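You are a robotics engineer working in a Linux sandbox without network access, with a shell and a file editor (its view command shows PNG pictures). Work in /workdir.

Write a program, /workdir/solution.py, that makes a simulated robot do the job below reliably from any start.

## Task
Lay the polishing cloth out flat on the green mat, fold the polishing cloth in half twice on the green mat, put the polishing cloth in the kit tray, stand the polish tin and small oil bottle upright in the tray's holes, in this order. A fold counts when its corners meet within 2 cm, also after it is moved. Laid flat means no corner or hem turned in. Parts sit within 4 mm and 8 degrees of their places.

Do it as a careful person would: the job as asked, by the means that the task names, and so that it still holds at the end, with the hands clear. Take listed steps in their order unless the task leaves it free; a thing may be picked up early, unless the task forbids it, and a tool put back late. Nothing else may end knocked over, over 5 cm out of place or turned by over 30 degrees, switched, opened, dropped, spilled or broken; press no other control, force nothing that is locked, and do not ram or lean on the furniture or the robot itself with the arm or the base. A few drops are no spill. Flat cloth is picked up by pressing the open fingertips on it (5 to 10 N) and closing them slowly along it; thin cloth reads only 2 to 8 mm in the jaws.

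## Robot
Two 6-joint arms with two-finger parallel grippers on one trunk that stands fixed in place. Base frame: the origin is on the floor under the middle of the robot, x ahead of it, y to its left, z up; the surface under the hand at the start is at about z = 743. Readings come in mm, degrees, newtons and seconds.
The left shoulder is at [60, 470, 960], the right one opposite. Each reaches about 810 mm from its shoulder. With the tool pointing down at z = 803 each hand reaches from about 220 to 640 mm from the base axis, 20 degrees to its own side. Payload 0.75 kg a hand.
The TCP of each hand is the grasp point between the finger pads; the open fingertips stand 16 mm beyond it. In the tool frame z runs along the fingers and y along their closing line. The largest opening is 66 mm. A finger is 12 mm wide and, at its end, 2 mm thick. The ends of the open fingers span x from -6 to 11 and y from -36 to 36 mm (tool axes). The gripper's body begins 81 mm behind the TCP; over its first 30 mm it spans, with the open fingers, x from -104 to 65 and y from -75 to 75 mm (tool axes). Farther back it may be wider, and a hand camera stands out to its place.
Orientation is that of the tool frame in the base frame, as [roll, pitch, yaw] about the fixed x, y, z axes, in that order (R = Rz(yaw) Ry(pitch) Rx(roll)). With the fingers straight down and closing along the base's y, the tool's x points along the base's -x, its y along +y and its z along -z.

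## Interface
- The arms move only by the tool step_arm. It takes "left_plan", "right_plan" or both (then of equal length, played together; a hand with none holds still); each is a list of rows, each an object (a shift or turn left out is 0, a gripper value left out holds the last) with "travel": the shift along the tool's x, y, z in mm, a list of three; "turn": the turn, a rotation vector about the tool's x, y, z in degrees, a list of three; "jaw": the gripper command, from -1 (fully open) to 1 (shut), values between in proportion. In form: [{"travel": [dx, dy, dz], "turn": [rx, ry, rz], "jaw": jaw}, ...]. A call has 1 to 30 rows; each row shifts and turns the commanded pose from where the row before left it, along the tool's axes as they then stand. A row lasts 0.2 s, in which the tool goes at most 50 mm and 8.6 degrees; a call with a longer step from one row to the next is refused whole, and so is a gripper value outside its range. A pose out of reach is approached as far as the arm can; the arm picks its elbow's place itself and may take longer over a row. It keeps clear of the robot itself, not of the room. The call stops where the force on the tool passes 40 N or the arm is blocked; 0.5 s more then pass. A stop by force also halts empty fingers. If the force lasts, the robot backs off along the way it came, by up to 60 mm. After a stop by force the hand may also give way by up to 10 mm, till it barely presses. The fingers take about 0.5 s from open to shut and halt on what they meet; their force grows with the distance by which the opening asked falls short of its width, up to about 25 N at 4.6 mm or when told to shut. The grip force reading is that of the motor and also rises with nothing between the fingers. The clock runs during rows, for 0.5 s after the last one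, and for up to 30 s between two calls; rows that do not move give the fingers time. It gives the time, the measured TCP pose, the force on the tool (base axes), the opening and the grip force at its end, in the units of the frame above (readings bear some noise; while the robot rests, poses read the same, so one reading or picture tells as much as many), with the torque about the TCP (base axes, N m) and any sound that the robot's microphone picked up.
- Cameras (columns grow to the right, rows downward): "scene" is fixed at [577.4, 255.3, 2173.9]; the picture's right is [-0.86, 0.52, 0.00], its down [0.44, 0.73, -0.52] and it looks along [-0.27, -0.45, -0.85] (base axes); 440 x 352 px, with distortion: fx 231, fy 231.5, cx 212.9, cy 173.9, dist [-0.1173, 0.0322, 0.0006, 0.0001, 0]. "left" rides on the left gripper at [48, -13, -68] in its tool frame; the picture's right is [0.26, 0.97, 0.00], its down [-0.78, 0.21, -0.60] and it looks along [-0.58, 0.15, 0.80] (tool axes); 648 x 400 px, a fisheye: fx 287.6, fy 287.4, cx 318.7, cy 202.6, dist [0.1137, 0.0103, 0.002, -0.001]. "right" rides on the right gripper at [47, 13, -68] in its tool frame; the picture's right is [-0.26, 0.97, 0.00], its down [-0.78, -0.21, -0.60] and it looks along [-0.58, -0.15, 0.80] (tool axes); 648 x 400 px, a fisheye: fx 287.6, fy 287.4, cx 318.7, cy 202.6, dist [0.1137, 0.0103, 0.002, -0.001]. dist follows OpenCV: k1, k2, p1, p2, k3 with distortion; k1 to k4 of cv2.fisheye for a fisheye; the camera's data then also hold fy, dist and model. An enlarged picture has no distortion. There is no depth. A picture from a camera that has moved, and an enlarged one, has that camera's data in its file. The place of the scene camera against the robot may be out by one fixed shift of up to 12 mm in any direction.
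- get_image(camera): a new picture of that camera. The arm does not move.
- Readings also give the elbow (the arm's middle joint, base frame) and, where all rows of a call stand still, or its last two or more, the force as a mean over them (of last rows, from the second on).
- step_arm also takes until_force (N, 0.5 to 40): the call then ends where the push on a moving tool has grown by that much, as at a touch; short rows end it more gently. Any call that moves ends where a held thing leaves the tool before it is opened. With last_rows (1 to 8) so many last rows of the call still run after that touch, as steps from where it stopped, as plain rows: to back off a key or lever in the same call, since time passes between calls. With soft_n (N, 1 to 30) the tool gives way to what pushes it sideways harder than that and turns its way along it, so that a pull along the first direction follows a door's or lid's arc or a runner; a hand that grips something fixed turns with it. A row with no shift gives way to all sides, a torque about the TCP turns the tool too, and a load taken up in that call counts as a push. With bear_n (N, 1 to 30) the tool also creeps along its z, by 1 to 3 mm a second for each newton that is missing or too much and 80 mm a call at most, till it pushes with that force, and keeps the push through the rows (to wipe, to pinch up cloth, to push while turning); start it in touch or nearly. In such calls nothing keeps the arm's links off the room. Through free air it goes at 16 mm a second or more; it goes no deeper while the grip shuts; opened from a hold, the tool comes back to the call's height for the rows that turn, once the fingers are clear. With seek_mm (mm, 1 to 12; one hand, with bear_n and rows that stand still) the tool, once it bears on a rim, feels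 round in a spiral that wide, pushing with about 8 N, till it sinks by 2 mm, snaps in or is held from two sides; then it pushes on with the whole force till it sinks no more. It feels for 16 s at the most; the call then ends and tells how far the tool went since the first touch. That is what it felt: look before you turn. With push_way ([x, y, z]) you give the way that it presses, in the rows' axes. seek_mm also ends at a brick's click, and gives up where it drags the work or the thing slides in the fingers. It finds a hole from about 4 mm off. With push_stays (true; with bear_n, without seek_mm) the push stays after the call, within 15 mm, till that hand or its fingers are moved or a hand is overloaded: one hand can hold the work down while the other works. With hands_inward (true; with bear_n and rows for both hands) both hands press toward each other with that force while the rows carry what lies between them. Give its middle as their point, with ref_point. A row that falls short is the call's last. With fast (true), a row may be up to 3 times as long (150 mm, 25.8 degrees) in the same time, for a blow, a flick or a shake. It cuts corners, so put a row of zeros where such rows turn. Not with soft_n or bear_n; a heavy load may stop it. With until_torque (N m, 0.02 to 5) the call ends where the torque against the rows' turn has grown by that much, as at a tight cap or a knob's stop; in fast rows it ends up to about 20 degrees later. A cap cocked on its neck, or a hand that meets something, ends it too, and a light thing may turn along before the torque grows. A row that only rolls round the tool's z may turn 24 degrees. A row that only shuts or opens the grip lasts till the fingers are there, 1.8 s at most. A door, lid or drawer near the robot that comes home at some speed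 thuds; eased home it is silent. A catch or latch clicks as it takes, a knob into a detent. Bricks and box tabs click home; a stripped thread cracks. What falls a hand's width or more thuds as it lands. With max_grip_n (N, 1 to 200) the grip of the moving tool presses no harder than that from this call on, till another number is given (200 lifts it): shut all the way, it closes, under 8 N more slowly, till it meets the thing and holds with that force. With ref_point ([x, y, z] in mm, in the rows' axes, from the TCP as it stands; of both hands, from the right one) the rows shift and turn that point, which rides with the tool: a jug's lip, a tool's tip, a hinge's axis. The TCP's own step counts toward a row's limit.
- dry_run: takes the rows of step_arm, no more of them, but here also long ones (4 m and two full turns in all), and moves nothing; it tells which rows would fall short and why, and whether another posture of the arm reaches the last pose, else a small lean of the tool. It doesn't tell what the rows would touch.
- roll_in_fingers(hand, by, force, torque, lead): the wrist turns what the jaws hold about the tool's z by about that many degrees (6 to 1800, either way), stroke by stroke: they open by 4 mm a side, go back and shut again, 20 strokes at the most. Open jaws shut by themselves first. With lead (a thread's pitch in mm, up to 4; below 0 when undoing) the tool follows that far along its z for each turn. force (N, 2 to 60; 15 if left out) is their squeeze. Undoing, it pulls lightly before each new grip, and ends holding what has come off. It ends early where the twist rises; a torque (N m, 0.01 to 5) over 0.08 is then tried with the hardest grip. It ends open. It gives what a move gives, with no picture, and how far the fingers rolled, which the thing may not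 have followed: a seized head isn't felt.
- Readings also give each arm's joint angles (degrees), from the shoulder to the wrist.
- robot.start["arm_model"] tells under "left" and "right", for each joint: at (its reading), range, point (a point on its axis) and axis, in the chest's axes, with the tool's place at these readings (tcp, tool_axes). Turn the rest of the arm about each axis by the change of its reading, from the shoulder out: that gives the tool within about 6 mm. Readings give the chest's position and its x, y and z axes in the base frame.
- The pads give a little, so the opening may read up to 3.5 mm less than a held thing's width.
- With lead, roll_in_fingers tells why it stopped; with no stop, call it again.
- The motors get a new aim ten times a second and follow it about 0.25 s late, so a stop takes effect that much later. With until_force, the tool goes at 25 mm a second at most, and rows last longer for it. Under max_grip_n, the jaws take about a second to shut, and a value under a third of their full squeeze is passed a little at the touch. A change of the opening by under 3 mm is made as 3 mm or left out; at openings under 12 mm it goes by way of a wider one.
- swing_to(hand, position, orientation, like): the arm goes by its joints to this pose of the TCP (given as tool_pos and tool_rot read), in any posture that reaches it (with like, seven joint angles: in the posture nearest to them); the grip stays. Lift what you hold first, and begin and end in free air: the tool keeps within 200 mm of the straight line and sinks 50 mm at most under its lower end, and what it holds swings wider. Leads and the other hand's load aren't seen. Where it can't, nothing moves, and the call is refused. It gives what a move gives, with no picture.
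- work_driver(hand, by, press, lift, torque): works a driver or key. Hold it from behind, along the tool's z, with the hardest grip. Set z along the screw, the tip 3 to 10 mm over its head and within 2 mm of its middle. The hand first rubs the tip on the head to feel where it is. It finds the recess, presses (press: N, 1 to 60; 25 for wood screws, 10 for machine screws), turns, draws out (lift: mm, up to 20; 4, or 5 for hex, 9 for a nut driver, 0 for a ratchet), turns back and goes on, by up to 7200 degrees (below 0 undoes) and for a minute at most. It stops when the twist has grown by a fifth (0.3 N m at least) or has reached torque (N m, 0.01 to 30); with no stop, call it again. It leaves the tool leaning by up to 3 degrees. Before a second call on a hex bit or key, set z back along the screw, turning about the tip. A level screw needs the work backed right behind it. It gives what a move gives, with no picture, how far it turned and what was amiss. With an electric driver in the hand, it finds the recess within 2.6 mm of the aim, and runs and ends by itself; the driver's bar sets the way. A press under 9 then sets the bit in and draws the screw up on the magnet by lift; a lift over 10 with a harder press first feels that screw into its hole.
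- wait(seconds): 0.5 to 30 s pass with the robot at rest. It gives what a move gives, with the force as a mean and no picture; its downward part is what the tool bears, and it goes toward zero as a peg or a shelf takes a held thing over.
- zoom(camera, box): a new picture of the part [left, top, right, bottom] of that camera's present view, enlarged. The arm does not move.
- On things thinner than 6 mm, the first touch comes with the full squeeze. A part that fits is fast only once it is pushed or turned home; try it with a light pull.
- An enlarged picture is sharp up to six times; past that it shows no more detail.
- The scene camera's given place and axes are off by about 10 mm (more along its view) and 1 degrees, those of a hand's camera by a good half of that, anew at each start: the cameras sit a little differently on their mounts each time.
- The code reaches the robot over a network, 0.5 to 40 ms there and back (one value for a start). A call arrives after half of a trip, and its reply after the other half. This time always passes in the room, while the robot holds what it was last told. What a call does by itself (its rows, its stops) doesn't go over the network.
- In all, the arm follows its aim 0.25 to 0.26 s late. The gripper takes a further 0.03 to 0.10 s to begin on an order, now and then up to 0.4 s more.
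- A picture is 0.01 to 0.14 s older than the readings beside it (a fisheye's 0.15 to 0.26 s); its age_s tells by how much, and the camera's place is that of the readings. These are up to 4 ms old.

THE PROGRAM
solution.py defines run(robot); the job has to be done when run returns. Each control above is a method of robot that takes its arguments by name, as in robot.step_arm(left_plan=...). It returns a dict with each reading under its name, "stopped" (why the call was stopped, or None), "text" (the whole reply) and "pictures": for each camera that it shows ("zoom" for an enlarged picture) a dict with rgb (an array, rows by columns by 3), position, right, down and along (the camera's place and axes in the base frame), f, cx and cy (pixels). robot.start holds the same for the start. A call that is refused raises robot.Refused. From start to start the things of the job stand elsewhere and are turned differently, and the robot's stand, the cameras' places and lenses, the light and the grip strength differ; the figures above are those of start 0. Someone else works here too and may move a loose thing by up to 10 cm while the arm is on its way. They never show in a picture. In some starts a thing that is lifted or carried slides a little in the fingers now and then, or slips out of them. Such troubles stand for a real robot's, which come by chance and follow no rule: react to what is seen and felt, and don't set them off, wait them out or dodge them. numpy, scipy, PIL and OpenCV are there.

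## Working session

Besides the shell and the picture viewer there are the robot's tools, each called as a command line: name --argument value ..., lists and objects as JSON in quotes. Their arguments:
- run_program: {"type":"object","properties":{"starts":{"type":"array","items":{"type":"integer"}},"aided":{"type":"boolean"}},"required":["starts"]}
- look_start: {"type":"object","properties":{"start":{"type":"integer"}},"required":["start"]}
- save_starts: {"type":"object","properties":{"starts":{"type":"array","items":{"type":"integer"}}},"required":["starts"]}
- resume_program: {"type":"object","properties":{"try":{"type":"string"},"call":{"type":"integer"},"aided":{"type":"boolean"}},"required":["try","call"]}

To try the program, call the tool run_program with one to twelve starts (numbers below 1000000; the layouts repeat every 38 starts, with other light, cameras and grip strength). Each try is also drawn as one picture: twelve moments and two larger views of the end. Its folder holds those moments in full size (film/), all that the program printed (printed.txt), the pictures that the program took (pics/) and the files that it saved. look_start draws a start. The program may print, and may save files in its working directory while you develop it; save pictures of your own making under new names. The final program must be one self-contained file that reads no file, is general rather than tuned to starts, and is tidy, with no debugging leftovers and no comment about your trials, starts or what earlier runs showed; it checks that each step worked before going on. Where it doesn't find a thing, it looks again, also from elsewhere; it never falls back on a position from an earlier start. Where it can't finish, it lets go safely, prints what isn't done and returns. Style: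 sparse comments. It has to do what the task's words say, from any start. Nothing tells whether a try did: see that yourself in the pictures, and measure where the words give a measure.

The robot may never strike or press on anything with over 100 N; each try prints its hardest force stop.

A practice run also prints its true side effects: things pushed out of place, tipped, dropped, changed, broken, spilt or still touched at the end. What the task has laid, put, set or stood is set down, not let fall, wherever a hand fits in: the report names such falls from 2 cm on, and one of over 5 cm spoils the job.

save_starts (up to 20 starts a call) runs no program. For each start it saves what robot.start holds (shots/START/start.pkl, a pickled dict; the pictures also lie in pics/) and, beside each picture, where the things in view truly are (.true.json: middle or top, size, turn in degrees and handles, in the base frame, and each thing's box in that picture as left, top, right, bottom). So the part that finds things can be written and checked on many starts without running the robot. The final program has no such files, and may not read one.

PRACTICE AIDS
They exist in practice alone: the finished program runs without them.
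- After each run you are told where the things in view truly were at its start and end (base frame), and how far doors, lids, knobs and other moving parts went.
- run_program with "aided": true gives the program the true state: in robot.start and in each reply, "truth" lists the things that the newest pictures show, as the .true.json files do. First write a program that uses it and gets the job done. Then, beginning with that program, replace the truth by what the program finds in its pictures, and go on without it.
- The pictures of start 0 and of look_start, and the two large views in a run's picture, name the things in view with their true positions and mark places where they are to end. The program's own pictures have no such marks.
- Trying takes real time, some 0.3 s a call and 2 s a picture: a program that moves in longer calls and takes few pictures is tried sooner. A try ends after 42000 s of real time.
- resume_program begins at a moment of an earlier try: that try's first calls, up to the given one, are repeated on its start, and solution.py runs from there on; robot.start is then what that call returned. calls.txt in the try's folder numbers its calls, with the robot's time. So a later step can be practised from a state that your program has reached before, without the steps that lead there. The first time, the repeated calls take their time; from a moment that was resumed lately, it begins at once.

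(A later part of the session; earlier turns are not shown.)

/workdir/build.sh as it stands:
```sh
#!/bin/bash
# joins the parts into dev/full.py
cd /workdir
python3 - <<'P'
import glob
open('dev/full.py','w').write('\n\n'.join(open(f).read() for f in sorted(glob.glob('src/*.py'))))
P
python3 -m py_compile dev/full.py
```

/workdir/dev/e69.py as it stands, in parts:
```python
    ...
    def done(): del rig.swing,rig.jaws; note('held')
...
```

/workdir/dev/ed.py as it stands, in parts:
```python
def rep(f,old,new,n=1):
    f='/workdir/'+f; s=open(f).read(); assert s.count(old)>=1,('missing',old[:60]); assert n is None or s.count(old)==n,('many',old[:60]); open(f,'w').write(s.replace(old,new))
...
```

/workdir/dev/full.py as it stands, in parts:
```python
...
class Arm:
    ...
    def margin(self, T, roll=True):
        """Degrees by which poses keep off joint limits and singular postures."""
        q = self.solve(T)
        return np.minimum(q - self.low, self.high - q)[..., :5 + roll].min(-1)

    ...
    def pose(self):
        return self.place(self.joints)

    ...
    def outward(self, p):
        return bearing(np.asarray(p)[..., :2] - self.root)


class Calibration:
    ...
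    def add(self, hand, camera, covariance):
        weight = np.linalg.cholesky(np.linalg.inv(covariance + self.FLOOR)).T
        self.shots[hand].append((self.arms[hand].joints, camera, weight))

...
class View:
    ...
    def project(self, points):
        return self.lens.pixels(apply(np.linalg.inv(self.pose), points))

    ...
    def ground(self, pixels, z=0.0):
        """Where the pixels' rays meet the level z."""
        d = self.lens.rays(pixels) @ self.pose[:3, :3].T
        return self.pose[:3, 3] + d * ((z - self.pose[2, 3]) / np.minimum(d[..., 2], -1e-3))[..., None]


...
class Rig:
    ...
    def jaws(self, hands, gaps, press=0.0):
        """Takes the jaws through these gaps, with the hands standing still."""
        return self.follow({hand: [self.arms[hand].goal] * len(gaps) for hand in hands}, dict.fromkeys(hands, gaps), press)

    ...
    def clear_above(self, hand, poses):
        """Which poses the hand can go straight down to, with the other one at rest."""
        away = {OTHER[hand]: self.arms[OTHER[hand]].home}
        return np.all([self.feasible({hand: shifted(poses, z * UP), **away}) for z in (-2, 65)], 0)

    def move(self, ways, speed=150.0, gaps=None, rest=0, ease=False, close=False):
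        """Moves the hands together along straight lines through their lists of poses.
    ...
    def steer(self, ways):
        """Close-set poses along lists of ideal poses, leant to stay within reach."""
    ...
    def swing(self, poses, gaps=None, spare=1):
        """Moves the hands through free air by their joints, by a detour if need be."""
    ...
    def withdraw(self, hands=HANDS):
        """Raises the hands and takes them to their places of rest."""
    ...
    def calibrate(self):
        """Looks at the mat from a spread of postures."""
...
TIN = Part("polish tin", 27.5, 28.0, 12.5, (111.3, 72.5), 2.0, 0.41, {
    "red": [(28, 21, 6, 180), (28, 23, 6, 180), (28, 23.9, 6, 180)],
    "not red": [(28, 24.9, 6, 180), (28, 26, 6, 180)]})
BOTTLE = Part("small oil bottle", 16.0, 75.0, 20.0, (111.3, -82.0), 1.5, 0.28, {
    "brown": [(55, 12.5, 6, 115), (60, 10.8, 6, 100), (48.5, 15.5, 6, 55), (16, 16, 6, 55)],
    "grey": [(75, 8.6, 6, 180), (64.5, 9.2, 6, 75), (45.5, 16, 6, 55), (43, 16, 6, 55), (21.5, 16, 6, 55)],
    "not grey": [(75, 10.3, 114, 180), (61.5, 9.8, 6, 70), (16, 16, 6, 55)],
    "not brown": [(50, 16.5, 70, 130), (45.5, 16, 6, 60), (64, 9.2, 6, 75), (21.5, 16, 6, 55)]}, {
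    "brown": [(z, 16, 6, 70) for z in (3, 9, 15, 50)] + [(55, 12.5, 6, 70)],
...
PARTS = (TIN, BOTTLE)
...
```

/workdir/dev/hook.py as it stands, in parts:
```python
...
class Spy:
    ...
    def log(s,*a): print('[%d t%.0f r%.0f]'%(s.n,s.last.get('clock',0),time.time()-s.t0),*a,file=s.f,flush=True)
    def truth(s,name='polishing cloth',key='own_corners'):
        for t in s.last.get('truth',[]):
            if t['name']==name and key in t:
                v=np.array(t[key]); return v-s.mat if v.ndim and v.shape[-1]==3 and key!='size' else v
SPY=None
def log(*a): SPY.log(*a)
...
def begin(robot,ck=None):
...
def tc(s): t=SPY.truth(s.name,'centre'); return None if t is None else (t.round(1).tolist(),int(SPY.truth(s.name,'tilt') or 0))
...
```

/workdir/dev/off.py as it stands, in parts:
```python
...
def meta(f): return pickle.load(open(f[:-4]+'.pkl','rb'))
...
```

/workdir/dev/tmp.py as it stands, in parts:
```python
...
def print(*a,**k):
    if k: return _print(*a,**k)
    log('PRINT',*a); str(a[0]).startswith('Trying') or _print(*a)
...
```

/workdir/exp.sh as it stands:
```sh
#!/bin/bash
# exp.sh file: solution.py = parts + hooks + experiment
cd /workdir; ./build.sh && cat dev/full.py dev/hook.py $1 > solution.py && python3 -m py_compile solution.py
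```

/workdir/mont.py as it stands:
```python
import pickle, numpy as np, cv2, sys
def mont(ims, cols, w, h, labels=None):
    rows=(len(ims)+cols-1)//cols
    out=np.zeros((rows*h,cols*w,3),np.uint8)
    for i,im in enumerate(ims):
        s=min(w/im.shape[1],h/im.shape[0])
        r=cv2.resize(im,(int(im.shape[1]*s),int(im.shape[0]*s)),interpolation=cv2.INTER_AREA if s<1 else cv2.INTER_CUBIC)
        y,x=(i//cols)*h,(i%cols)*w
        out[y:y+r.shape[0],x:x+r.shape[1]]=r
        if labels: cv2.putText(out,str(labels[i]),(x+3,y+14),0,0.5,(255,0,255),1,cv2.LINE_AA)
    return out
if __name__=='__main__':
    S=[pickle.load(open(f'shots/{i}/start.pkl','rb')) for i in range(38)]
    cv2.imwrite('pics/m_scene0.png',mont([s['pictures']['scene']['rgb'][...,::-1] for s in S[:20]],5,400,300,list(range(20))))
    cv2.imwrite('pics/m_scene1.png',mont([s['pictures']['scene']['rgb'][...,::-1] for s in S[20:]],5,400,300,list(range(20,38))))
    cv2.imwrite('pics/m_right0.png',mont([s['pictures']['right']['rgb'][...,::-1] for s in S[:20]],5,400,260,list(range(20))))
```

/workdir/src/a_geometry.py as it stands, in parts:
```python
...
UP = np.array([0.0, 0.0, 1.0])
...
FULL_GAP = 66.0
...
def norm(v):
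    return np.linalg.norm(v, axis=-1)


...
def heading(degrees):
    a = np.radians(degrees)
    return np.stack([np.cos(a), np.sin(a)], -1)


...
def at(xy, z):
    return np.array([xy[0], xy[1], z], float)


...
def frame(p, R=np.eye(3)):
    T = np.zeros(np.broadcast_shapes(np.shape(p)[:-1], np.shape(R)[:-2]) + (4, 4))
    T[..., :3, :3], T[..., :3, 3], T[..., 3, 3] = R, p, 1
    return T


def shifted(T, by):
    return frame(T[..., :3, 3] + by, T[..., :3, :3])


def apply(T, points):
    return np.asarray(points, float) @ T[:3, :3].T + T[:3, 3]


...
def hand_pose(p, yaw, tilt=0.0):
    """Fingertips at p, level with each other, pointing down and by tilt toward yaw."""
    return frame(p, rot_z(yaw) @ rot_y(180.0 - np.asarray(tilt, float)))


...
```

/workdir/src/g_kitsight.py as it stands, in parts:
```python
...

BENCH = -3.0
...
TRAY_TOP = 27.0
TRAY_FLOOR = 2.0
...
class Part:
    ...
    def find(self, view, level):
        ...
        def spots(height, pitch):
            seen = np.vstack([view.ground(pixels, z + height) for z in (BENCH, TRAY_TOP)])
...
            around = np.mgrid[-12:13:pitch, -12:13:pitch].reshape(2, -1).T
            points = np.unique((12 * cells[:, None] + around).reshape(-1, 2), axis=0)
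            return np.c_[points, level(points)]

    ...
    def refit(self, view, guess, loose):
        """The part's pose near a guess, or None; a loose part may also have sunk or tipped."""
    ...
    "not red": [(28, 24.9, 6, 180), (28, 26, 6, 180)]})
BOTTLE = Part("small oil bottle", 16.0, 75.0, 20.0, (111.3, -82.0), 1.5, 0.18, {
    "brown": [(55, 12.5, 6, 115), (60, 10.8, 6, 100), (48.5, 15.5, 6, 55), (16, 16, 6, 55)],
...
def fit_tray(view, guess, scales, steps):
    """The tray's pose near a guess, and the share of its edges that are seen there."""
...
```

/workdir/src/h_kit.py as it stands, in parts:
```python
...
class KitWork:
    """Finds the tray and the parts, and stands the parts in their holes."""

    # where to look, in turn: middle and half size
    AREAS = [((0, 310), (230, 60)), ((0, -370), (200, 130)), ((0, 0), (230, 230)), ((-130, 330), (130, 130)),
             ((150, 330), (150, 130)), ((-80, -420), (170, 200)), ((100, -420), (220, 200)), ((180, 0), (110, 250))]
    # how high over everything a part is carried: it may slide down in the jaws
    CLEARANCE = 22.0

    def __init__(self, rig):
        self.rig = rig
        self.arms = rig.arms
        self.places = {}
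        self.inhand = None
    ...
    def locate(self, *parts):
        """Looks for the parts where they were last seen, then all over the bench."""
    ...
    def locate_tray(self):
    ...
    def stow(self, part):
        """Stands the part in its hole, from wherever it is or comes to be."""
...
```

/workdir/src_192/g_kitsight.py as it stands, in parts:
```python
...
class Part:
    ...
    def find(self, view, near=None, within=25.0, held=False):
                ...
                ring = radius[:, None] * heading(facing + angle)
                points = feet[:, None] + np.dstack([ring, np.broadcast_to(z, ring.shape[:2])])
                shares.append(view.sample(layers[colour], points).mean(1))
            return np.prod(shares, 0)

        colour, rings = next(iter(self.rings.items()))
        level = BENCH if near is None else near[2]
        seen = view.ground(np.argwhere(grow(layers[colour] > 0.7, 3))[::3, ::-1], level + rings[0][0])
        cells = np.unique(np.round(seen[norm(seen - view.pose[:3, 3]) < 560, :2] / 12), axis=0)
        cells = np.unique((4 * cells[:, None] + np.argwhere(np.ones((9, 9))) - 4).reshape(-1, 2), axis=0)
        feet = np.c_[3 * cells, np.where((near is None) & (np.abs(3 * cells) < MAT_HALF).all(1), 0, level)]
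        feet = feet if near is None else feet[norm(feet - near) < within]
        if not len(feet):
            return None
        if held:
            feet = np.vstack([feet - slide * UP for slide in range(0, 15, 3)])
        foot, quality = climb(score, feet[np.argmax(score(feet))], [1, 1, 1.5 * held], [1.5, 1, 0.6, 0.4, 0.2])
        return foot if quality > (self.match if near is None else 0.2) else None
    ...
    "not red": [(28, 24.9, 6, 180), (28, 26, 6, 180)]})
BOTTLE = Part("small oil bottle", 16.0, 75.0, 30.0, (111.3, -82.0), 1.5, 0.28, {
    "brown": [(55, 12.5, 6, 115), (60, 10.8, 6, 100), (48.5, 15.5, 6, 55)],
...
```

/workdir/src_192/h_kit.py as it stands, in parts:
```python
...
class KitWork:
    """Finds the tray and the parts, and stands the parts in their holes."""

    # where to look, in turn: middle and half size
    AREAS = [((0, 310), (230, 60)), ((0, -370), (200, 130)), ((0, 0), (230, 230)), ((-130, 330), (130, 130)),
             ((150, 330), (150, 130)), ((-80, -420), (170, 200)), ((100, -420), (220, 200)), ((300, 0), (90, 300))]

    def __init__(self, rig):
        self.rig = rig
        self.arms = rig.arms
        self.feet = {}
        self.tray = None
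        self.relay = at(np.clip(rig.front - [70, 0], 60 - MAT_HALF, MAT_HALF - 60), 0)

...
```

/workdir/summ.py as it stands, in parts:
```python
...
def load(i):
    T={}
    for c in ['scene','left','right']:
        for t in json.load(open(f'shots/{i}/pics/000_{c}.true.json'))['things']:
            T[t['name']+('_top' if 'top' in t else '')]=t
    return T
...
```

```bash
cd /workdir/dev; cat > p2.py <<'E'
from ed import *
rep('src/g_kitsight.py','''(111.3, -82.0), 1.5, 0.28, {''','''(111.3, -82.0), 1.5, 0.18, {''')
rep('src/g_kitsight.py','''            cells = np.unique(np.round(seen[norm(seen - view.pose[:3, 3]) < 560, :2] / 12), axis=0)
''','''            near = (norm(seen - view.pose[:3, 3]) < 560) & (seen[:, 0] < WORK_DEPTH)
            cells = np.unique(np.round(seen[near, :2] / 12), axis=0)
''')
rep('src/g_kitsight.py','''BENCH = -3.0
''','''BENCH = -3.0
WORK_DEPTH = 300.0
''')
rep('src/h_kit.py','''((300, 0), (90, 300))]''','''((180, 0), (110, 250))]''')
E
python3 p2.py; grep -l "getcwd\|startno" *.py | tail -3; grep -h "getcwd" e*.py | tail -2; python3 - <<'E'
import pickle,json,glob
for s in (0,1):
    for f in glob.glob('/workdir/shots/%d/pics/*scene*.true.json'%s):
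        for t in json.load(open(f))['things']:
            if 'cloth' in t['name']: print(t)
E
ls /workdir/shots | tr '\n' ' '
```

```text
{'name': 'polishing cloth', 'centre': [527.0, -31.0, 758.0], 'corners': [[610.0, -138.0, 755.0], [555.0, 87.0, 744.0], [487.0, 74.0, 751.0], [528.0, -156.0, 755.0]], 'top_z': 797.0, 'own_corners': [[487.0, 74.0, 751.0], [524.0, -35.0, 744.0], [611.0, -105.0, 747.0], [472.0, 26.0, 749.0]], 'lies_open': 0.24, 'box': [182, 242, 217, 280]}
{'name': 'polishing cloth', 'centre': [370.0, 15.0, 760.0], 'corners': [[432.0, -127.0, 744.0], [409.0, 128.0, 755.0], [342.0, 137.0, 755.0], [321.0, -103.0, 757.0]], 'top_z': 799.0, 'own_corners': [[332.0, 120.0, 744.0], [368.0, 17.0, 744.0], [432.0, -127.0, 744.0], [307.0, 67.0, 744.0]], 'lies_open': 0.27, 'box': [154, 201, 182, 242]}
0 1 10 11 12 13 14 15 16 17 18 19 2 20 21 22 23 24 25 26 27 28 29 3 30 31 32 33 34 35 36 37 4 5 6 7 8 9 
```

```bash
cd /workdir; cat > dev/e80.py <<'E'
import re
_print=print
def print(*a,**k):
    if k: return _print(*a,**k)
    log('PRINT',*a)
def clear_cloth(rig):
    SPY.get_image(camera='scene'); c=SPY.truth(key='centre'); h='right'; arm=rig.arms[h]; rig.withdraw()
    for t in range(0,50,5):
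        T=hand_pose(at(c,1),arm.outward(c),t)
        if rig.clear_above(h,T): break
    rig.swing({h:shifted(T,110*UP)},{h:FULL_GAP}); rig.move({h:T},100,close=True); rig.jaws([h],[40,20,0,0])
    w=np.array([-140,-385,0.]); W=hand_pose(at(w,260),arm.outward(w))
    rig.move(rig.steer({h:[shifted(T,260*UP),W]}),200,close=True); rig.move(rig.steer({h:[shifted(W,-190*UP)]}),120,close=True); rig.jaws([h],[30,66]); rig.move(rig.steer({h:[W]}),200,close=True); rig.withdraw()
def topple(K):
    rig=K.rig; h='left'; arm=rig.arms[h]; p=K.places[BOTTLE][:3,3]; d=at(heading(RNG.uniform(0,360)),0)
    for t in range(0,50,5):
        T=hand_pose(at(p,62),arm.outward(p),t)
        if arm.margin(T)>3: break
    rig.move({h:[shifted(T,40*UP-d*40),shifted(T,-d*40)]},100,{h:0},close=True); rig.move({h:[shifted(T,d*22),shifted(T,d*22+70*UP)]},50,close=True)
    rig.jaws([h],[66]); SPY.get_image(camera='scene'); log('TOPPLED',tc(BOTTLE))
@guarded
def run(robot):
    global SNAP,RNG
    SNAP=False; rig=begin(robot); m=re.search(r'start(\d+)',os.getcwd()); s=int(m[1]) if m else int(abs(robot.start['left_tool_pos'][0])*10); RNG=np.random.default_rng(s); mode=s%5
    log('MODE',os.getcwd(),mode); rig.calibrate(); K=KitWork(rig); K.locate(*PARTS); K.locate_tray(); clear_cloth(rig); done=set()
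    adv,ins,car=K.advance,K.insert,K.carry
    def advance(part):
        r=adv(part)
        if mode in(0,1) and part is BOTTLE and r and 'top' not in done: done.add('top'); topple(K)
        return r
    def insert(h,part):
        if mode==2 and part not in done:
            done.add(part); hole=part.hole.copy(); cg=K.check_grip; n=[0]
            def check(*a):
                part.hole=hole+at(heading(RNG.uniform(0,360))*3,0)*(n[0]<1); n[0]+=1; return cg(*a)
            K.check_grip=check
            try: return ins(h,part)
            finally: K.check_grip=cg; part.hole=hole
        if mode==3 and part not in done:
            done.add(part); rig.move({h:shifted(rig.arms[h].target,at(heading(RNG.uniform(0,360))*RNG.uniform(3,14),-12))},40,close=True); rig.jaws([h],[66,66]); log('DROPPED'); return False
        return ins(h,part)
    K.advance,K.insert=advance,insert
    for p in PARTS:
        try: K.stow(p); log('STOWED',tc(p))
        except Failure as e: log('FAILED',e)
    rig.withdraw(); log('END')
E
./exp.sh dev/e80.py
```

```text
(no output)
```

run_program --starts '[170,171,172,173,174,175,177,178]' --aided true

```text
start 170: the program ran to its end; ended at 209 s after 173 calls; force stops 0; side effects: none; picture: runs/193_start170/film.png
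truly, at the start (base frame, mm): polishing cloth middle [522.0, -119.0, 756.0], its own corners [[451.0, -15.0, 744.0], [534.0, -125.0, 744.0], [637.0, -224.0, 744.0], [450.0, -128.0, 744.0]], 28% lying open; green mat top [543.0, -69.0, 743.0], turned -90.0 degrees; kit tray top [464.0, -454.0, 745.0], turned -90.0 degrees; polish tin middle [521.0, 280.0, 754.0], turned -161.0 degrees; small oil bottle middle [559.0, 208.0, 777.0], turned 171.0 degrees; four-slot shelf middle [533.0, 630.0, 746.0], turned -90.0 degrees; kit tray middle [503.0, -454.0, 755.0], turned -90.0 degrees; three-slot shelf middle [623.0, 630.0, 746.0], turned -90.0 degrees; sample fob middle [704.0, 616.0, 760.0], turned -90.0 degrees
truly, at the end (base frame, mm): polishing cloth middle [416.0, -452.0, 770.0], its own corners [[471.0, -394.0, 746.0], [371.0, -449.0, 746.0], [464.0, -497.0, 747.0], [345.0, -444.0, 741.0]], 19% lying open; green mat top [543.0, -69.0, 743.0], turned -90.0 degrees; kit tray top [464.0, -454.0, 745.0], turned -90.0 degrees; polish tin middle [614.0, -382.0, 770.0], turned 120.0 degrees; small oil bottle middle [455.0, 122.0, 758.0], turned 56.0 degrees; kit tray middle [503.0, -454.0, 755.0], turned -90.0 degrees; four-slot shelf middle [533.0, 630.0, 746.0], turned -90.0 degrees

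start 171: the program ran to its end; ended at 296 s after 192 calls; force stops 0; side effects: none; picture: runs/193_start171/film.png
truly, at the start (base frame, mm): polishing cloth middle [408.0, 20.0, 760.0], its own corners [[395.0, 140.0, 744.0], [404.0, 16.0, 744.0], [458.0, -152.0, 744.0], [355.0, 70.0, 744.0]], 25% lying open; green mat top [393.0, 81.0, 743.0], turned -90.0 degrees; kit tray top [314.0, -304.0, 745.0], turned -90.0 degrees; polish tin middle [299.0, 398.0, 754.0], turned -41.0 degrees; small oil bottle middle [387.0, 363.0, 777.0], turned 111.0 degrees; kit tray middle [353.0, -304.0, 755.0], turned -90.0 degrees
truly, at the end (base frame, mm): polishing cloth middle [256.0, -302.0, 775.0], its own corners [[256.0, -247.0, 746.0], [244.0, -313.0, 760.0], [244.0, -336.0, 746.0], [222.0, -278.0, 746.0]], 15% lying open; green mat top [393.0, 81.0, 743.0], turned -90.0 degrees; kit tray top [314.0, -304.0, 745.0], turned -90.0 degrees; polish tin middle [463.0, -232.0, 770.0], turned -153.0 degrees; small oil bottle middle [463.0, -386.0, 793.0], turned 25.0 degrees; kit tray middle [353.0, -304.0, 755.0], turned -90.0 degrees; teal dowel middle [340.0, -649.0, 783.0], turned -90.0 degrees; teal dowel middle [302.0, -649.0, 783.0], turned -90.0 degrees; teal dowel middle [378.0, -649.0, 783.0], turned -90.0 degrees; teal dowel middle [416.0, -649.0, 783.0], turned -90.0 degrees; teal dowel middle [454.0, -649.0, 783.0], turned -90.0 degrees; dowel holder middle [378.0, -649.0, 751.0], turned -90.0 degrees

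start 172: the program ran to its end; ended at 241 s after 171 calls; force stops 0; side effects: none; picture: runs/193_start172/film.png
truly, at the start (base frame, mm): polishing cloth middle [432.0, 46.0, 760.0], its own corners [[352.0, 112.0, 744.0], [425.0, 29.0, 744.0], [572.0, 14.0, 744.0], [357.0, 48.0, 753.0]], 21% lying open; green mat top [443.0, 81.0, 743.0], turned -90.0 degrees; kit tray top [364.0, -304.0, 745.0], turned -90.0 degrees; polish tin middle [618.0, 404.0, 754.0], turned -167.0 degrees; small oil bottle middle [300.0, 378.0, 777.0], turned -22.0 degrees; kit tray middle [403.0, -304.0, 755.0], turned -90.0 degrees
truly, at the end (base frame, mm): polishing cloth middle [302.0, -312.0, 768.0], its own corners [[306.0, -219.0, 746.0], [252.0, -332.0, 777.0], [336.0, -337.0, 746.0], [242.0, -282.0, 786.0]], 16% lying open; green mat top [443.0, 81.0, 743.0], turned -90.0 degrees; kit tray top [365.0, -303.0, 745.0], turned -90.0 degrees; polish tin middle [516.0, -232.0, 770.0], turned 110.0 degrees; small oil bottle middle [514.0, -386.0, 793.0], turned -105.0 degrees; kit tray middle [404.0, -303.0, 755.0], turned -90.0 degrees; teal dowel middle [352.0, -649.0, 783.0], turned -90.0 degrees; teal dowel middle [390.0, -649.0, 783.0], turned -90.0 degrees; teal dowel middle [428.0, -649.0, 783.0], turned -90.0 degrees; teal dowel middle [466.0, -649.0, 783.0], turned -90.0 degrees; dowel holder middle [428.0, -649.0, 751.0], turned -90.0 degrees; teal dowel middle [504.0, -649.0, 783.0], turned -90.0 degrees

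start 173: the program ran to its end; ended at 255 s after 181 calls; force stops 0; side effects: none; picture: runs/193_start173/film.png
truly, at the start (base frame, mm): polishing cloth middle [471.0, -24.0, 758.0], its own corners [[387.0, 30.0, 744.0], [482.0, -38.0, 744.0], [614.0, -57.0, 756.0], [391.0, -19.0, 745.0]], 24% lying open; green mat top [443.0, -69.0, 743.0], turned -90.0 degrees; kit tray top [364.0, -454.0, 745.0], turned -90.0 degrees; polish tin middle [392.0, 233.0, 754.0], turned -136.0 degrees; small oil bottle middle [477.0, 231.0, 777.0], turned 65.0 degrees; kit tray middle [403.0, -454.0, 755.0], turned -90.0 degrees
truly, at the end (base frame, mm): polishing cloth middle [292.0, -457.0, 772.0], its own corners [[283.0, -398.0, 746.0], [238.0, -477.0, 776.0], [303.0, -424.0, 746.0], [254.0, -399.0, 771.0]], 16% lying open; green mat top [443.0, -69.0, 743.0], turned -90.0 degrees; kit tray top [364.0, -454.0, 745.0], turned -90.0 degrees; polish tin middle [514.0, -382.0, 770.0], turned 146.0 degrees; small oil bottle middle [514.0, -536.0, 793.0], turned -44.0 degrees; kit tray middle [403.0, -454.0, 755.0], turned -90.0 degrees; four-slot shelf middle [433.0, 630.0, 746.0], turned -90.0 degrees; three-slot shelf middle [523.0, 630.0, 746.0], turned -90.0 degrees

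start 174: the program ran to its end; ended at 247 s after 177 calls; force stops 0; side effects: care cloth is still touched; picture: runs/193_start174/film.png
truly, at the start (base frame, mm): polishing cloth middle [381.0, -76.0, 761.0], its own corners [[345.0, 15.0, 744.0], [372.0, -71.0, 744.0], [430.0, -204.0, 744.0], [334.0, -20.0, 747.0]], 23% lying open; green mat top [393.0, -19.0, 743.0], turned -90.0 degrees; kit tray top [314.0, -404.0, 745.0], turned -90.0 degrees; polish tin middle [327.0, 305.0, 754.0], turned 53.0 degrees; small oil bottle middle [455.0, 292.0, 777.0], turned -142.0 degrees; kit tray middle [353.0, -404.0, 755.0], turned -90.0 degrees
truly, at the end (base frame, mm): polishing cloth middle [259.0, -407.0, 770.0], its own corners [[347.0, -330.0, 746.0], [287.0, -425.0, 753.0], [242.0, -428.0, 746.0], [245.0, -347.0, 746.0]], 18% lying open; green mat top [393.0, -19.0, 743.0], turned -90.0 degrees; kit tray top [314.0, -404.0, 745.0], turned -90.0 degrees; polish tin middle [465.0, -332.0, 770.0], turned 13.0 degrees; small oil bottle middle [463.0, -486.0, 793.0], turned 126.0 degrees; kit tray middle [353.0, -404.0, 755.0], turned -90.0 degrees; four-slot shelf middle [383.0, 680.0, 746.0], turned -90.0 degrees; sample fob middle [554.0, 619.0, 760.0], turned -90.0 degrees; three-slot shelf middle [473.0, 680.0, 746.0], turned -90.0 degrees; yellow sample disc middle [602.0, 631.0, 773.0], turned -90.0 degrees; teal dowel middle [340.0, -749.0, 783.0], turned -90.0 degrees; teal dowel middle [378.0, -749.0, 783.0], turned -90.0 degrees; teal dowel middle [302.0, -749.0, 783.0], turned -90.0 degrees; teal dowel middle [416.0, -749.0, 783.0], turned -90.0 degrees; teal dowel middle [454.0, -749.0, 783.0], turned -90.0 degrees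; dowel holder middle [378.0, -749.0, 751.0], turned -90.0 degrees

start 175: the program ran to its end; ended at 241 s after 194 calls; force stops 0; side effects: none; picture: runs/193_start175/film.png
truly, at the start (base frame, mm): polishing cloth middle [418.0, -99.0, 761.0], its own corners [[408.0, -14.0, 744.0], [458.0, -117.0, 744.0], [478.0, -229.0, 744.0], [343.0, -60.0, 744.0]], 26% lying open; green mat top [393.0, -19.0, 743.0], turned -90.0 degrees; kit tray top [314.0, -404.0, 745.0], turned -90.0 degrees; polish tin middle [493.0, 284.0, 754.0], turned 113.0 degrees; small oil bottle middle [326.0, 273.0, 777.0], turned 52.0 degrees; kit tray middle [353.0, -404.0, 755.0], turned -90.0 degrees
truly, at the end (base frame, mm): polishing cloth middle [260.0, -400.0, 767.0], its own corners [[301.0, -349.0, 746.0], [273.0, -422.0, 760.0], [227.0, -426.0, 746.0], [189.0, -335.0, 743.0]], 20% lying open; green mat top [393.0, -19.0, 743.0], turned -90.0 degrees; kit tray top [314.0, -404.0, 745.0], turned -90.0 degrees; polish tin middle [464.0, -331.0, 770.0], turned 42.0 degrees; small oil bottle middle [297.0, 30.0, 758.0], turned -68.0 degrees; kit tray middle [353.0, -404.0, 755.0], turned -90.0 degrees; four-slot shelf middle [383.0, 680.0, 746.0], turned -90.0 degrees; three-slot shelf middle [473.0, 680.0, 746.0], turned -90.0 degrees; teal dowel middle [340.0, -749.0, 783.0], turned -90.0 degrees; teal dowel middle [378.0, -749.0, 783.0], turned -90.0 degrees; teal dowel middle [302.0, -749.0, 783.0], turned -90.0 degrees; teal dowel middle [416.0, -749.0, 783.0], turned -90.0 degrees; teal dowel middle [454.0, -749.0, 783.0], turned -90.0 degrees; dowel holder middle [378.0, -749.0, 751.0], turned -90.0 degrees

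start 177: the program ran to its end; ended at 239 s after 163 calls; force stops 0; side effects: none; picture: runs/193_start177/film.png
truly, at the start (base frame, mm): polishing cloth middle [459.0, 85.0, 756.0], its own corners [[372.0, 138.0, 744.0], [453.0, 63.0, 744.0], [587.0, 59.0, 749.0], [372.0, 69.0, 744.0]], 25% lying open; green mat top [493.0, 81.0, 743.0], turned -90.0 degrees; kit tray top [414.0, -304.0, 745.0], turned -90.0 degrees; polish tin middle [329.0, 388.0, 754.0], turned 165.0 degrees; small oil bottle middle [512.0, 371.0, 777.0], turned 117.0 degrees
truly, at the end (base frame, mm): polishing cloth middle [343.0, -311.0, 772.0], its own corners [[346.0, -231.0, 746.0], [330.0, -337.0, 790.0], [308.0, -321.0, 762.0], [292.0, -262.0, 766.0]], 16% lying open; green mat top [493.0, 81.0, 743.0], turned -90.0 degrees; kit tray top [414.0, -304.0, 745.0], turned -90.0 degrees; polish tin middle [565.0, -233.0, 770.0], turned 94.0 degrees; small oil bottle middle [564.0, -385.0, 793.0], turned 22.0 degrees; kit tray middle [453.0, -304.0, 755.0], turned -90.0 degrees; teal dowel middle [402.0, -649.0, 783.0], turned -90.0 degrees; teal dowel middle [440.0, -649.0, 783.0], turned -90.0 degrees; teal dowel middle [478.0, -649.0, 783.0], turned -90.0 degrees; teal dowel middle [516.0, -649.0, 783.0], turned -90.0 degrees; dowel holder middle [478.0, -649.0, 751.0], turned -90.0 degrees; teal dowel middle [554.0, -649.0, 783.0], turned -90.0 degrees

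start 178: the program ran to its end; ended at 396 s after 286 calls; force stops 0; side effects: none; picture: runs/193_start178/film.png
truly, at the start (base frame, mm): polishing cloth middle [347.0, 136.0, 759.0], its own corners [[265.0, 191.0, 744.0], [343.0, 139.0, 744.0], [487.0, 90.0, 744.0], [275.0, 114.0, 744.0]], 27% lying open; green mat top [393.0, 131.0, 743.0], turned -90.0 degrees; kit tray top [314.0, -254.0, 745.0], turned -90.0 degrees; polish tin middle [280.0, 436.0, 754.0], turned 155.0 degrees; small oil bottle middle [506.0, 416.0, 777.0], turned 86.0 degrees; kit tray middle [353.0, -254.0, 755.0], turned -90.0 degrees
truly, at the end (base frame, mm): polishing cloth middle [260.0, -246.0, 771.0], its own corners [[259.0, -165.0, 746.0], [240.0, -272.0, 754.0], [169.0, -289.0, 741.0], [206.0, -259.0, 771.0]], 18% lying open; green mat top [393.0, 131.0, 743.0], turned -90.0 degrees; kit tray top [314.0, -254.0, 745.0], turned -90.0 degrees; polish tin middle [464.0, -182.0, 770.0], turned 37.0 degrees; small oil bottle middle [347.0, -274.0, 760.0], turned -41.0 degrees; kit tray middle [353.0, -254.0, 755.0], turned -90.0 degrees; teal dowel middle [340.0, -599.0, 783.0], turned -90.0 degrees; teal dowel middle [378.0, -599.0, 783.0], turned -90.0 degrees; teal dowel middle [302.0, -599.0, 783.0], turned -90.0 degrees; teal dowel middle [416.0, -599.0, 783.0], turned -90.0 degrees; teal dowel middle [454.0, -599.0, 783.0], turned -90.0 degrees; dowel holder middle [378.0, -599.0, 751.0], turned -90.0 degrees
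```

```bash
cd /workdir/dev; cat > kit.sh <<'E'
#!/bin/bash
# kit.sh run_start from [to]: compact kit log
awk -v n=$2 -v m=${3:-9999} '{split(substr($1,2),a," "); if (a[1]+0>=n && a[1]+0<=m || substr($1,1,1)!="[") print}' /workdir/runs/${1/_/_start}/log.txt | grep -v "look\|\] jaws\|\] settle\|\] tray" | sed -E 's/ t[0-9]* r[0-9]*\]/]/; s/array//g; s/np.float64//g; s/np.True_/True/; s/polish //; s/small oil //; s/[(),\x27]//g; s/\.[0-9]? / /g; s/\.[0-9]?\]/]/g; s/  */ /g; s/\[ /[/g' | cut -c1-130 | awk '/find .* None/{if(++c>2) next} !/find .* None/{c=0} {print}'
E
for s in 170 171 175; do n=$(grep TOPPLED ../runs/193_start$s/log.txt | cut -c2-4); echo == $s; ./kit.sh 193_$s $n | uniq -f1 | head -24; done; echo; grep -h "unseated\|MODE" ../runs/193_*/log.txt | cut -d']' -f2 | cut -c1-16 | tr '\n' ' '
```

```text
== 170
[0] MODE /workdir/runs/193_start170 0
[33] find tin [-21 349 11] 0 0.79 [-22 349 11] 0
[33] find tle [17 277 34] 0 0.22 [16 277 34] 0
[52] find tin [-21 349 11] 0 0.81 [-22 349 11] 0
[56] refit tin [-22 348 11] 0 0.89 [-22 349 11] 0
[59] grasp left True 53 [-22 348 8] [-0 0 2 ]
[60] carry left True 53 [-170 66 33] [-4 7 1]
[62] refit tin [-170 65 35] 2 0.55 [-168 67 33] 2
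[64] set_down left True 53 [-168 66 14] [0 1 5]
[79] refit tin [-167 64 14] 0 0.82 [-166 66 14] 0
[82] grasp right True 53 [-167 60 8] [-0 -1 1]
[83] carry right True 53 [70 -313 57] [-12 -1 0]
[85] refit tin [72 -312 63] 1 0.85 [73 -314 62] 1
[89] insert right True 53 [69 -313 28] [1 0 1]
[99] refit tin [69 -311 29] 0 0.93 [71 -313 27] 0
[103] refit tin [69 -314 29] 1 0.91 [71 -313 27] 0
[103] unseated 0.10669004521771112
[103] STOWED [71 -313 27] 0
[108] find tle [16 277 34] 0 0.36 [16 277 34] 0
[112] refit tle [15 277 34] 0 0.35 [16 277 34] 0
[116] grasp left True 30 [13 276 13] [-2 1 1]
[117] STOP step_arm stopped in row 10 left hand: the held thing left the tool;
[118] carry left False 21 [-93 148 48] [-6 5 -0]
[124] find tle [-88 192 16] 90 0.74 [-88 191 15] 92
== 171
[128] TOPPLED [-36 -10 15] 92
[137] refit tle None 0.03 [-36 -10 15] 92
[137] grasp right False 65 [-41 -80 89] [0 1 2]
[144] find tle [-36 -10 16] 90 0.76 [-36 -10 15] 92
[148] refit tle [-34 -10 16] 90 0.74 [-36 -10 15] 92
[151] grasp left True 30 [-42 -18 4] [-2 3 2]
[153] carry left True 30 [-34 -73 27] [-6 13 1]
[155] set_down left True 30 [-46 -90 28] [1 -0 1]
[166] refit tle [-39 -83 37] 0 0.34 [-39 -83 37] 0
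[169] grasp right True 30 [-41 -85 16] [-1 -2 2]
[170] carry right True 30 [63 -464 66 ] [-8 -1 -0]
[172] refit tle [67 -464 85] 2 0.52 [68 -464 87] 1
[177] insert right True 30 [66 -467 30] [0 0 5]
[187] refit tle [71 -466 48] 0 0.46 [70 -467 50] 0
[191] refit tle [69 -465 49] 1 0.46 [70 -467 50] 0
[191] unseated 0.7856522925492601
[191] STOWED [70 -467 50] 0
[192] END
== 175
[129] TOPPLED [-96 49 15] 92
[142] refit tle None 0 [-96 49 15] 92
[142] grasp right False 65 [-31 18 88] [-0 0 2]
[148] find tle [-95 49 16] 90 0.65 [-96 49 15] 92
[148] PRINT Trying again: the bottle is out of reach
[153] find tle [-94 48 16] 90 0.68 [-96 49 15] 92
[153] PRINT Trying again: the bottle is out of reach
[157] find tle [-94 48 16] 90 0.69 [-96 49 15] 92
[157] PRINT Trying again: the bottle is out of reach
[161] find tle [-94 48 16] 90 0.68 [-96 49 15] 92
[161] PRINT Trying again: the bottle is out of reach
[165] find tle [-94 48 16] 90 0.67 [-96 49 15] 92
[165] PRINT Trying again: the bottle is out of reach
[169] find tle [-94 48 16] 90 0.67 [-96 49 15] 92
[169] PRINT Trying again: the bottle is out of reach
[173] find tle [-94 48 16] 90 0.68 [-96 49 15] 92
[173] PRINT Trying again: the bottle is out of reach
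[177] find tle [-94 48 16] 90 0.68 [-96 49 15] 92
[177] PRINT Trying again: the bottle is out of reach
[181] find tle [-94 48 16] 90 0.68 [-96 49 15] 92
[181] PRINT Trying again: the bottle is out of reach
[185] find tle [-94 48 16] 90 0.68 [-96 49 15] 92
[185] PRINT Trying again: the bottle is out of reach
[189] find tle [-94 48 16] 90 0.68 [-96 49 15] 92

 MODE /workdir/r  unseated 0.1066  MODE /workdir/r  unseated 0.3839  unseated 0.7856  MODE /workdir/r  unseated 0.3365  unseated 0.6288  MODE /workdir/r  unseated 0.2511  unseated 0.5842  MODE /workdir/r  unseated 0.0983  unseated 0.6445  MODE /workdir/r  unseated 0.0846  MODE /workdir/r  unseated 0.4851  unseated 0.7049  MODE /workdir/r  unseated 0.1634  unseated None  unseated None  unseated None  unseated None  unseated None  unseated None  unseated None  unseated None  unseated None  unseated None  unseated None  unseated None 
```

```bash
cd /workdir/dev; n=$(grep DROPPED ../runs/193_start178/log.txt | head -1| cut -c2-4); ./kit.sh 193_178 $n | uniq -f1 | head -60
```

```text
[86] DROPPED
[96] refit tin [70 -312 28] 0 0.92 [71 -313 27] 0
[100] refit tin [70 -315 29] 1 0.81 [71 -313 27] 0
[100] unseated 0.1634831605847416
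[100] STOWED [71 -313 27] 0
[105] find tle [113 285 34] 0 0.41 [113 285 34] 0
[109] refit tle [113 286 34] 0 0.39 [113 285 34] 0
[114] grasp left True 30 [114 285 15] [1 0 4]
[115] carry left True 30 [-34 -126 40] [-7 11 0]
[117] refit tle [-35 -125 58] 1 0.36 [-35 -126 61] 0
[119] set_down left True 30 [-32 -128 19] [0 -1 2]
[130] refit tle [-33 -128 37] 0 0.42 [-33 -129 37] 0
[136] grasp right True 30 [-34 -132 13] [-0 -0 1]
[137] carry right True 30 [70 -466 61] [-6 -1 1]
[139] DROPPED
[149] refit tle None 0.05 [-46 -405 17] 92
[149] unseated None
[153] find tle [-44 -406 23] 90 0.57 [-46 -405 17] 92
[153] PRINT Trying again: the bottle is out of reach
[161] refit tle None 0.06 [-46 -405 17] 92
[161] unseated None
[165] find tle [-45 -406 23] 90 0.69 [-46 -405 17] 92
[165] PRINT Trying again: the bottle is out of reach
[173] refit tle None 0.06 [-46 -405 17] 92
[173] unseated None
[177] find tle [-45 -405 23] 90 0.69 [-46 -405 17] 92
[177] PRINT Trying again: the bottle is out of reach
[185] refit tle None 0.06 [-46 -405 17] 92
[185] unseated None
[189] find tle [-45 -405 23] 90 0 [-46 -405 17] 92
[189] PRINT Trying again: the bottle is out of reach
[197] refit tle None 0.05 [-46 -405 17] 92
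[197] unseated None
[201] find tle [-45 -405 23] 90 0.69 [-46 -405 17] 92
[201] PRINT Trying again: the bottle is out of reach
[209] refit tle None 0.06 [-46 -405 17] 92
[209] unseated None
[213] find tle [-44 -405 23] 90 0.69 [-46 -405 17] 92
[213] PRINT Trying again: the bottle is out of reach
[221] refit tle None 0.05 [-46 -405 17] 92
[221] unseated None
[225] find tle [-45 -405 23] 90 0.68 [-46 -405 17] 92
[225] PRINT Trying again: the bottle is out of reach
[233] refit tle None 0.05 [-46 -405 17] 92
[233] unseated None
[237] find tle [-44 -405 23] 90 0 [-46 -405 17] 92
[237] PRINT Trying again: the bottle is out of reach
[245] refit tle None 0.06 [-46 -405 17] 92
[245] unseated None
[249] find tle [-45 -405 23] 90 0 [-46 -405 17] 92
[249] PRINT Trying again: the bottle is out of reach
[257] refit tle None 0.06 [-46 -405 17] 92
[257] unseated None
[261] find tle [-44 -405 23] 90 0.67 [-46 -405 17] 92
[261] PRINT Trying again: the bottle is out of reach
[269] refit tle None 0.06 [-46 -405 17] 92
[269] unseated None
[273] find tle [-45 -405 23] 90 0.69 [-46 -405 17] 92
[273] PRINT Trying again: the bottle is out of reach
[281] refit tle None 0.06 [-46 -405 17] 92
```

```bash
cd /workdir/dev; cat > t204.py <<'E'
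from off import *
for f in [f for r in sys.argv[1:] for f in sorted(glob.glob('../runs/%s*/v/*.pkl'%r))]:
    m=meta(f); st=m['stack']
    if m['kind']=='zoom' and st[-2]=='unseated':
        v=load(f); tt=truth(v,'kit tray','centre'); tray=fit_tray(v,frame(at(tt,0)),[1,1,0,0],[1.5,.8,.4])[0]
        c=v.ground(v.lens.size/2,30); p=min(PARTS,key=lambda p:norm(apply(tray,p.hole)-c)); t=truth(v,p.name,'centre')
        seat=apply(tray,p.hole)-14*UP; r=p.refit(v,frame(seat),True)
        if r is None or p is TIN: continue
        print(v.name,(tray[:2,3]-tt[:2]).round(1),(v.ground(v.project(apply(r,p.height*UP)),seat[2]+p.height)-seat)[:2].round(1),np.degrees(r[:2,2]).round(),(t-tt-p.hole)[:2].round(1),(v.pose[:3,3]-seat).round())
E
python3 t204.py 193; for s in 172 177; do ./kit.sh 193_$s 80 | grep -A4 "carry right" | grep -v "^--" | head -12; done
```

```text
193_171/0187_right [-0.4  0.8] [-2.3  1.3] [0. 0.] [-1.3  0. ] [-103.   67.  169.]
193_171/0191_right [-1.1  1.1] [-0.8 -1.1] [ 1. -0.] [-1.3  0. ] [ -68. -102.  170.]
193_172/0166_right [ 0.4 -0.4] [-1.9  0.8] [1. 0.] [-1.3 -1. ] [-120.   84.  202.]
193_172/0170_right [-1.1 -1.5] [-1.5 -1.7] [1. 1.] [-1.3 -1. ] [ -81. -118.  201.]
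193_173/0176_right [1.1 0. ] [-1.5  1.2] [0. 0.] [-0.3  0. ] [-87. 117. 203.]
193_173/0180_right [1.1 1.5] [-1.1 -1.2] [1. 0.] [-0.3  0. ] [-100.  -73.  169.]
193_174/0172_right [ 0.  -0.4] [-1.7  1.2] [1. 1.] [-1.3  0. ] [-83.  91. 168.]
193_174/0176_right [-0.4 -0.7] [-1.4 -0.7] [0. 0.] [-1.3  0. ] [-90. -83. 169.]
193_177/0158_right [ 0.4 -0.3] [-1.7  1.6] [0. 1.] [-0.3  1. ] [-102.   71.  168.]
193_177/0162_right [0.4 0.4] [-0.2  0.8] [ 1. -0.] [-0.3  1. ] [ -73. -100.  168.]
[85] carry right True 54 [70 -315 56] [9 4 -3]
[87] refit tin [70 -314 62] 1 0.94 [73 -314 62] 0
[93] insert right True 54 [69 -313 29] [-4 -1 6 ]
[103] refit tin [70 -311 30] 0 0.94 [73 -313 27] 0
[107] refit tin [72 -313 28] 1 0.79 [73 -313 27] 0
[141] carry right True 30 [71 -465 66] [-6 -0 0]
[143] refit tle [72 -465 84] 1 0.52 [73 -465 87] 0
[151] refit tle [72 -469 85] 0 0 [73 -469 87] 1
[156] insert right True 30 [69 -467 31] [-0 -0 3]
[166] refit tle [72 -467 48] 1 0.38 [71 -467 50] 0
[84] carry right True 54 [71 -315 58] [-12 -4 0]
[86] refit tin [70 -315 63] 1 0.94 [72 -314 61] 0
[92] insert right True 54 [71 -313 30] [2 2 1]
[102] refit tin [69 -312 30] 0 0.95 [72 -314 27] 0
[106] refit tin [71 -314 28] 1 0.78 [72 -314 27] 0
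[141] carry right True 30 [67 -467 63] [-10 -1 0]
[143] refit tle [70 -467 83] 0 0.57 [71 -468 83] 0
[148] insert right True 30 [67 -466 31 ] [2 0 5]
[158] refit tle [70 -466 49] 1 0.43 [71 -466 50] 0
[162] refit tle [69 -467 52] 1 0.48 [71 -466 50] 0
```

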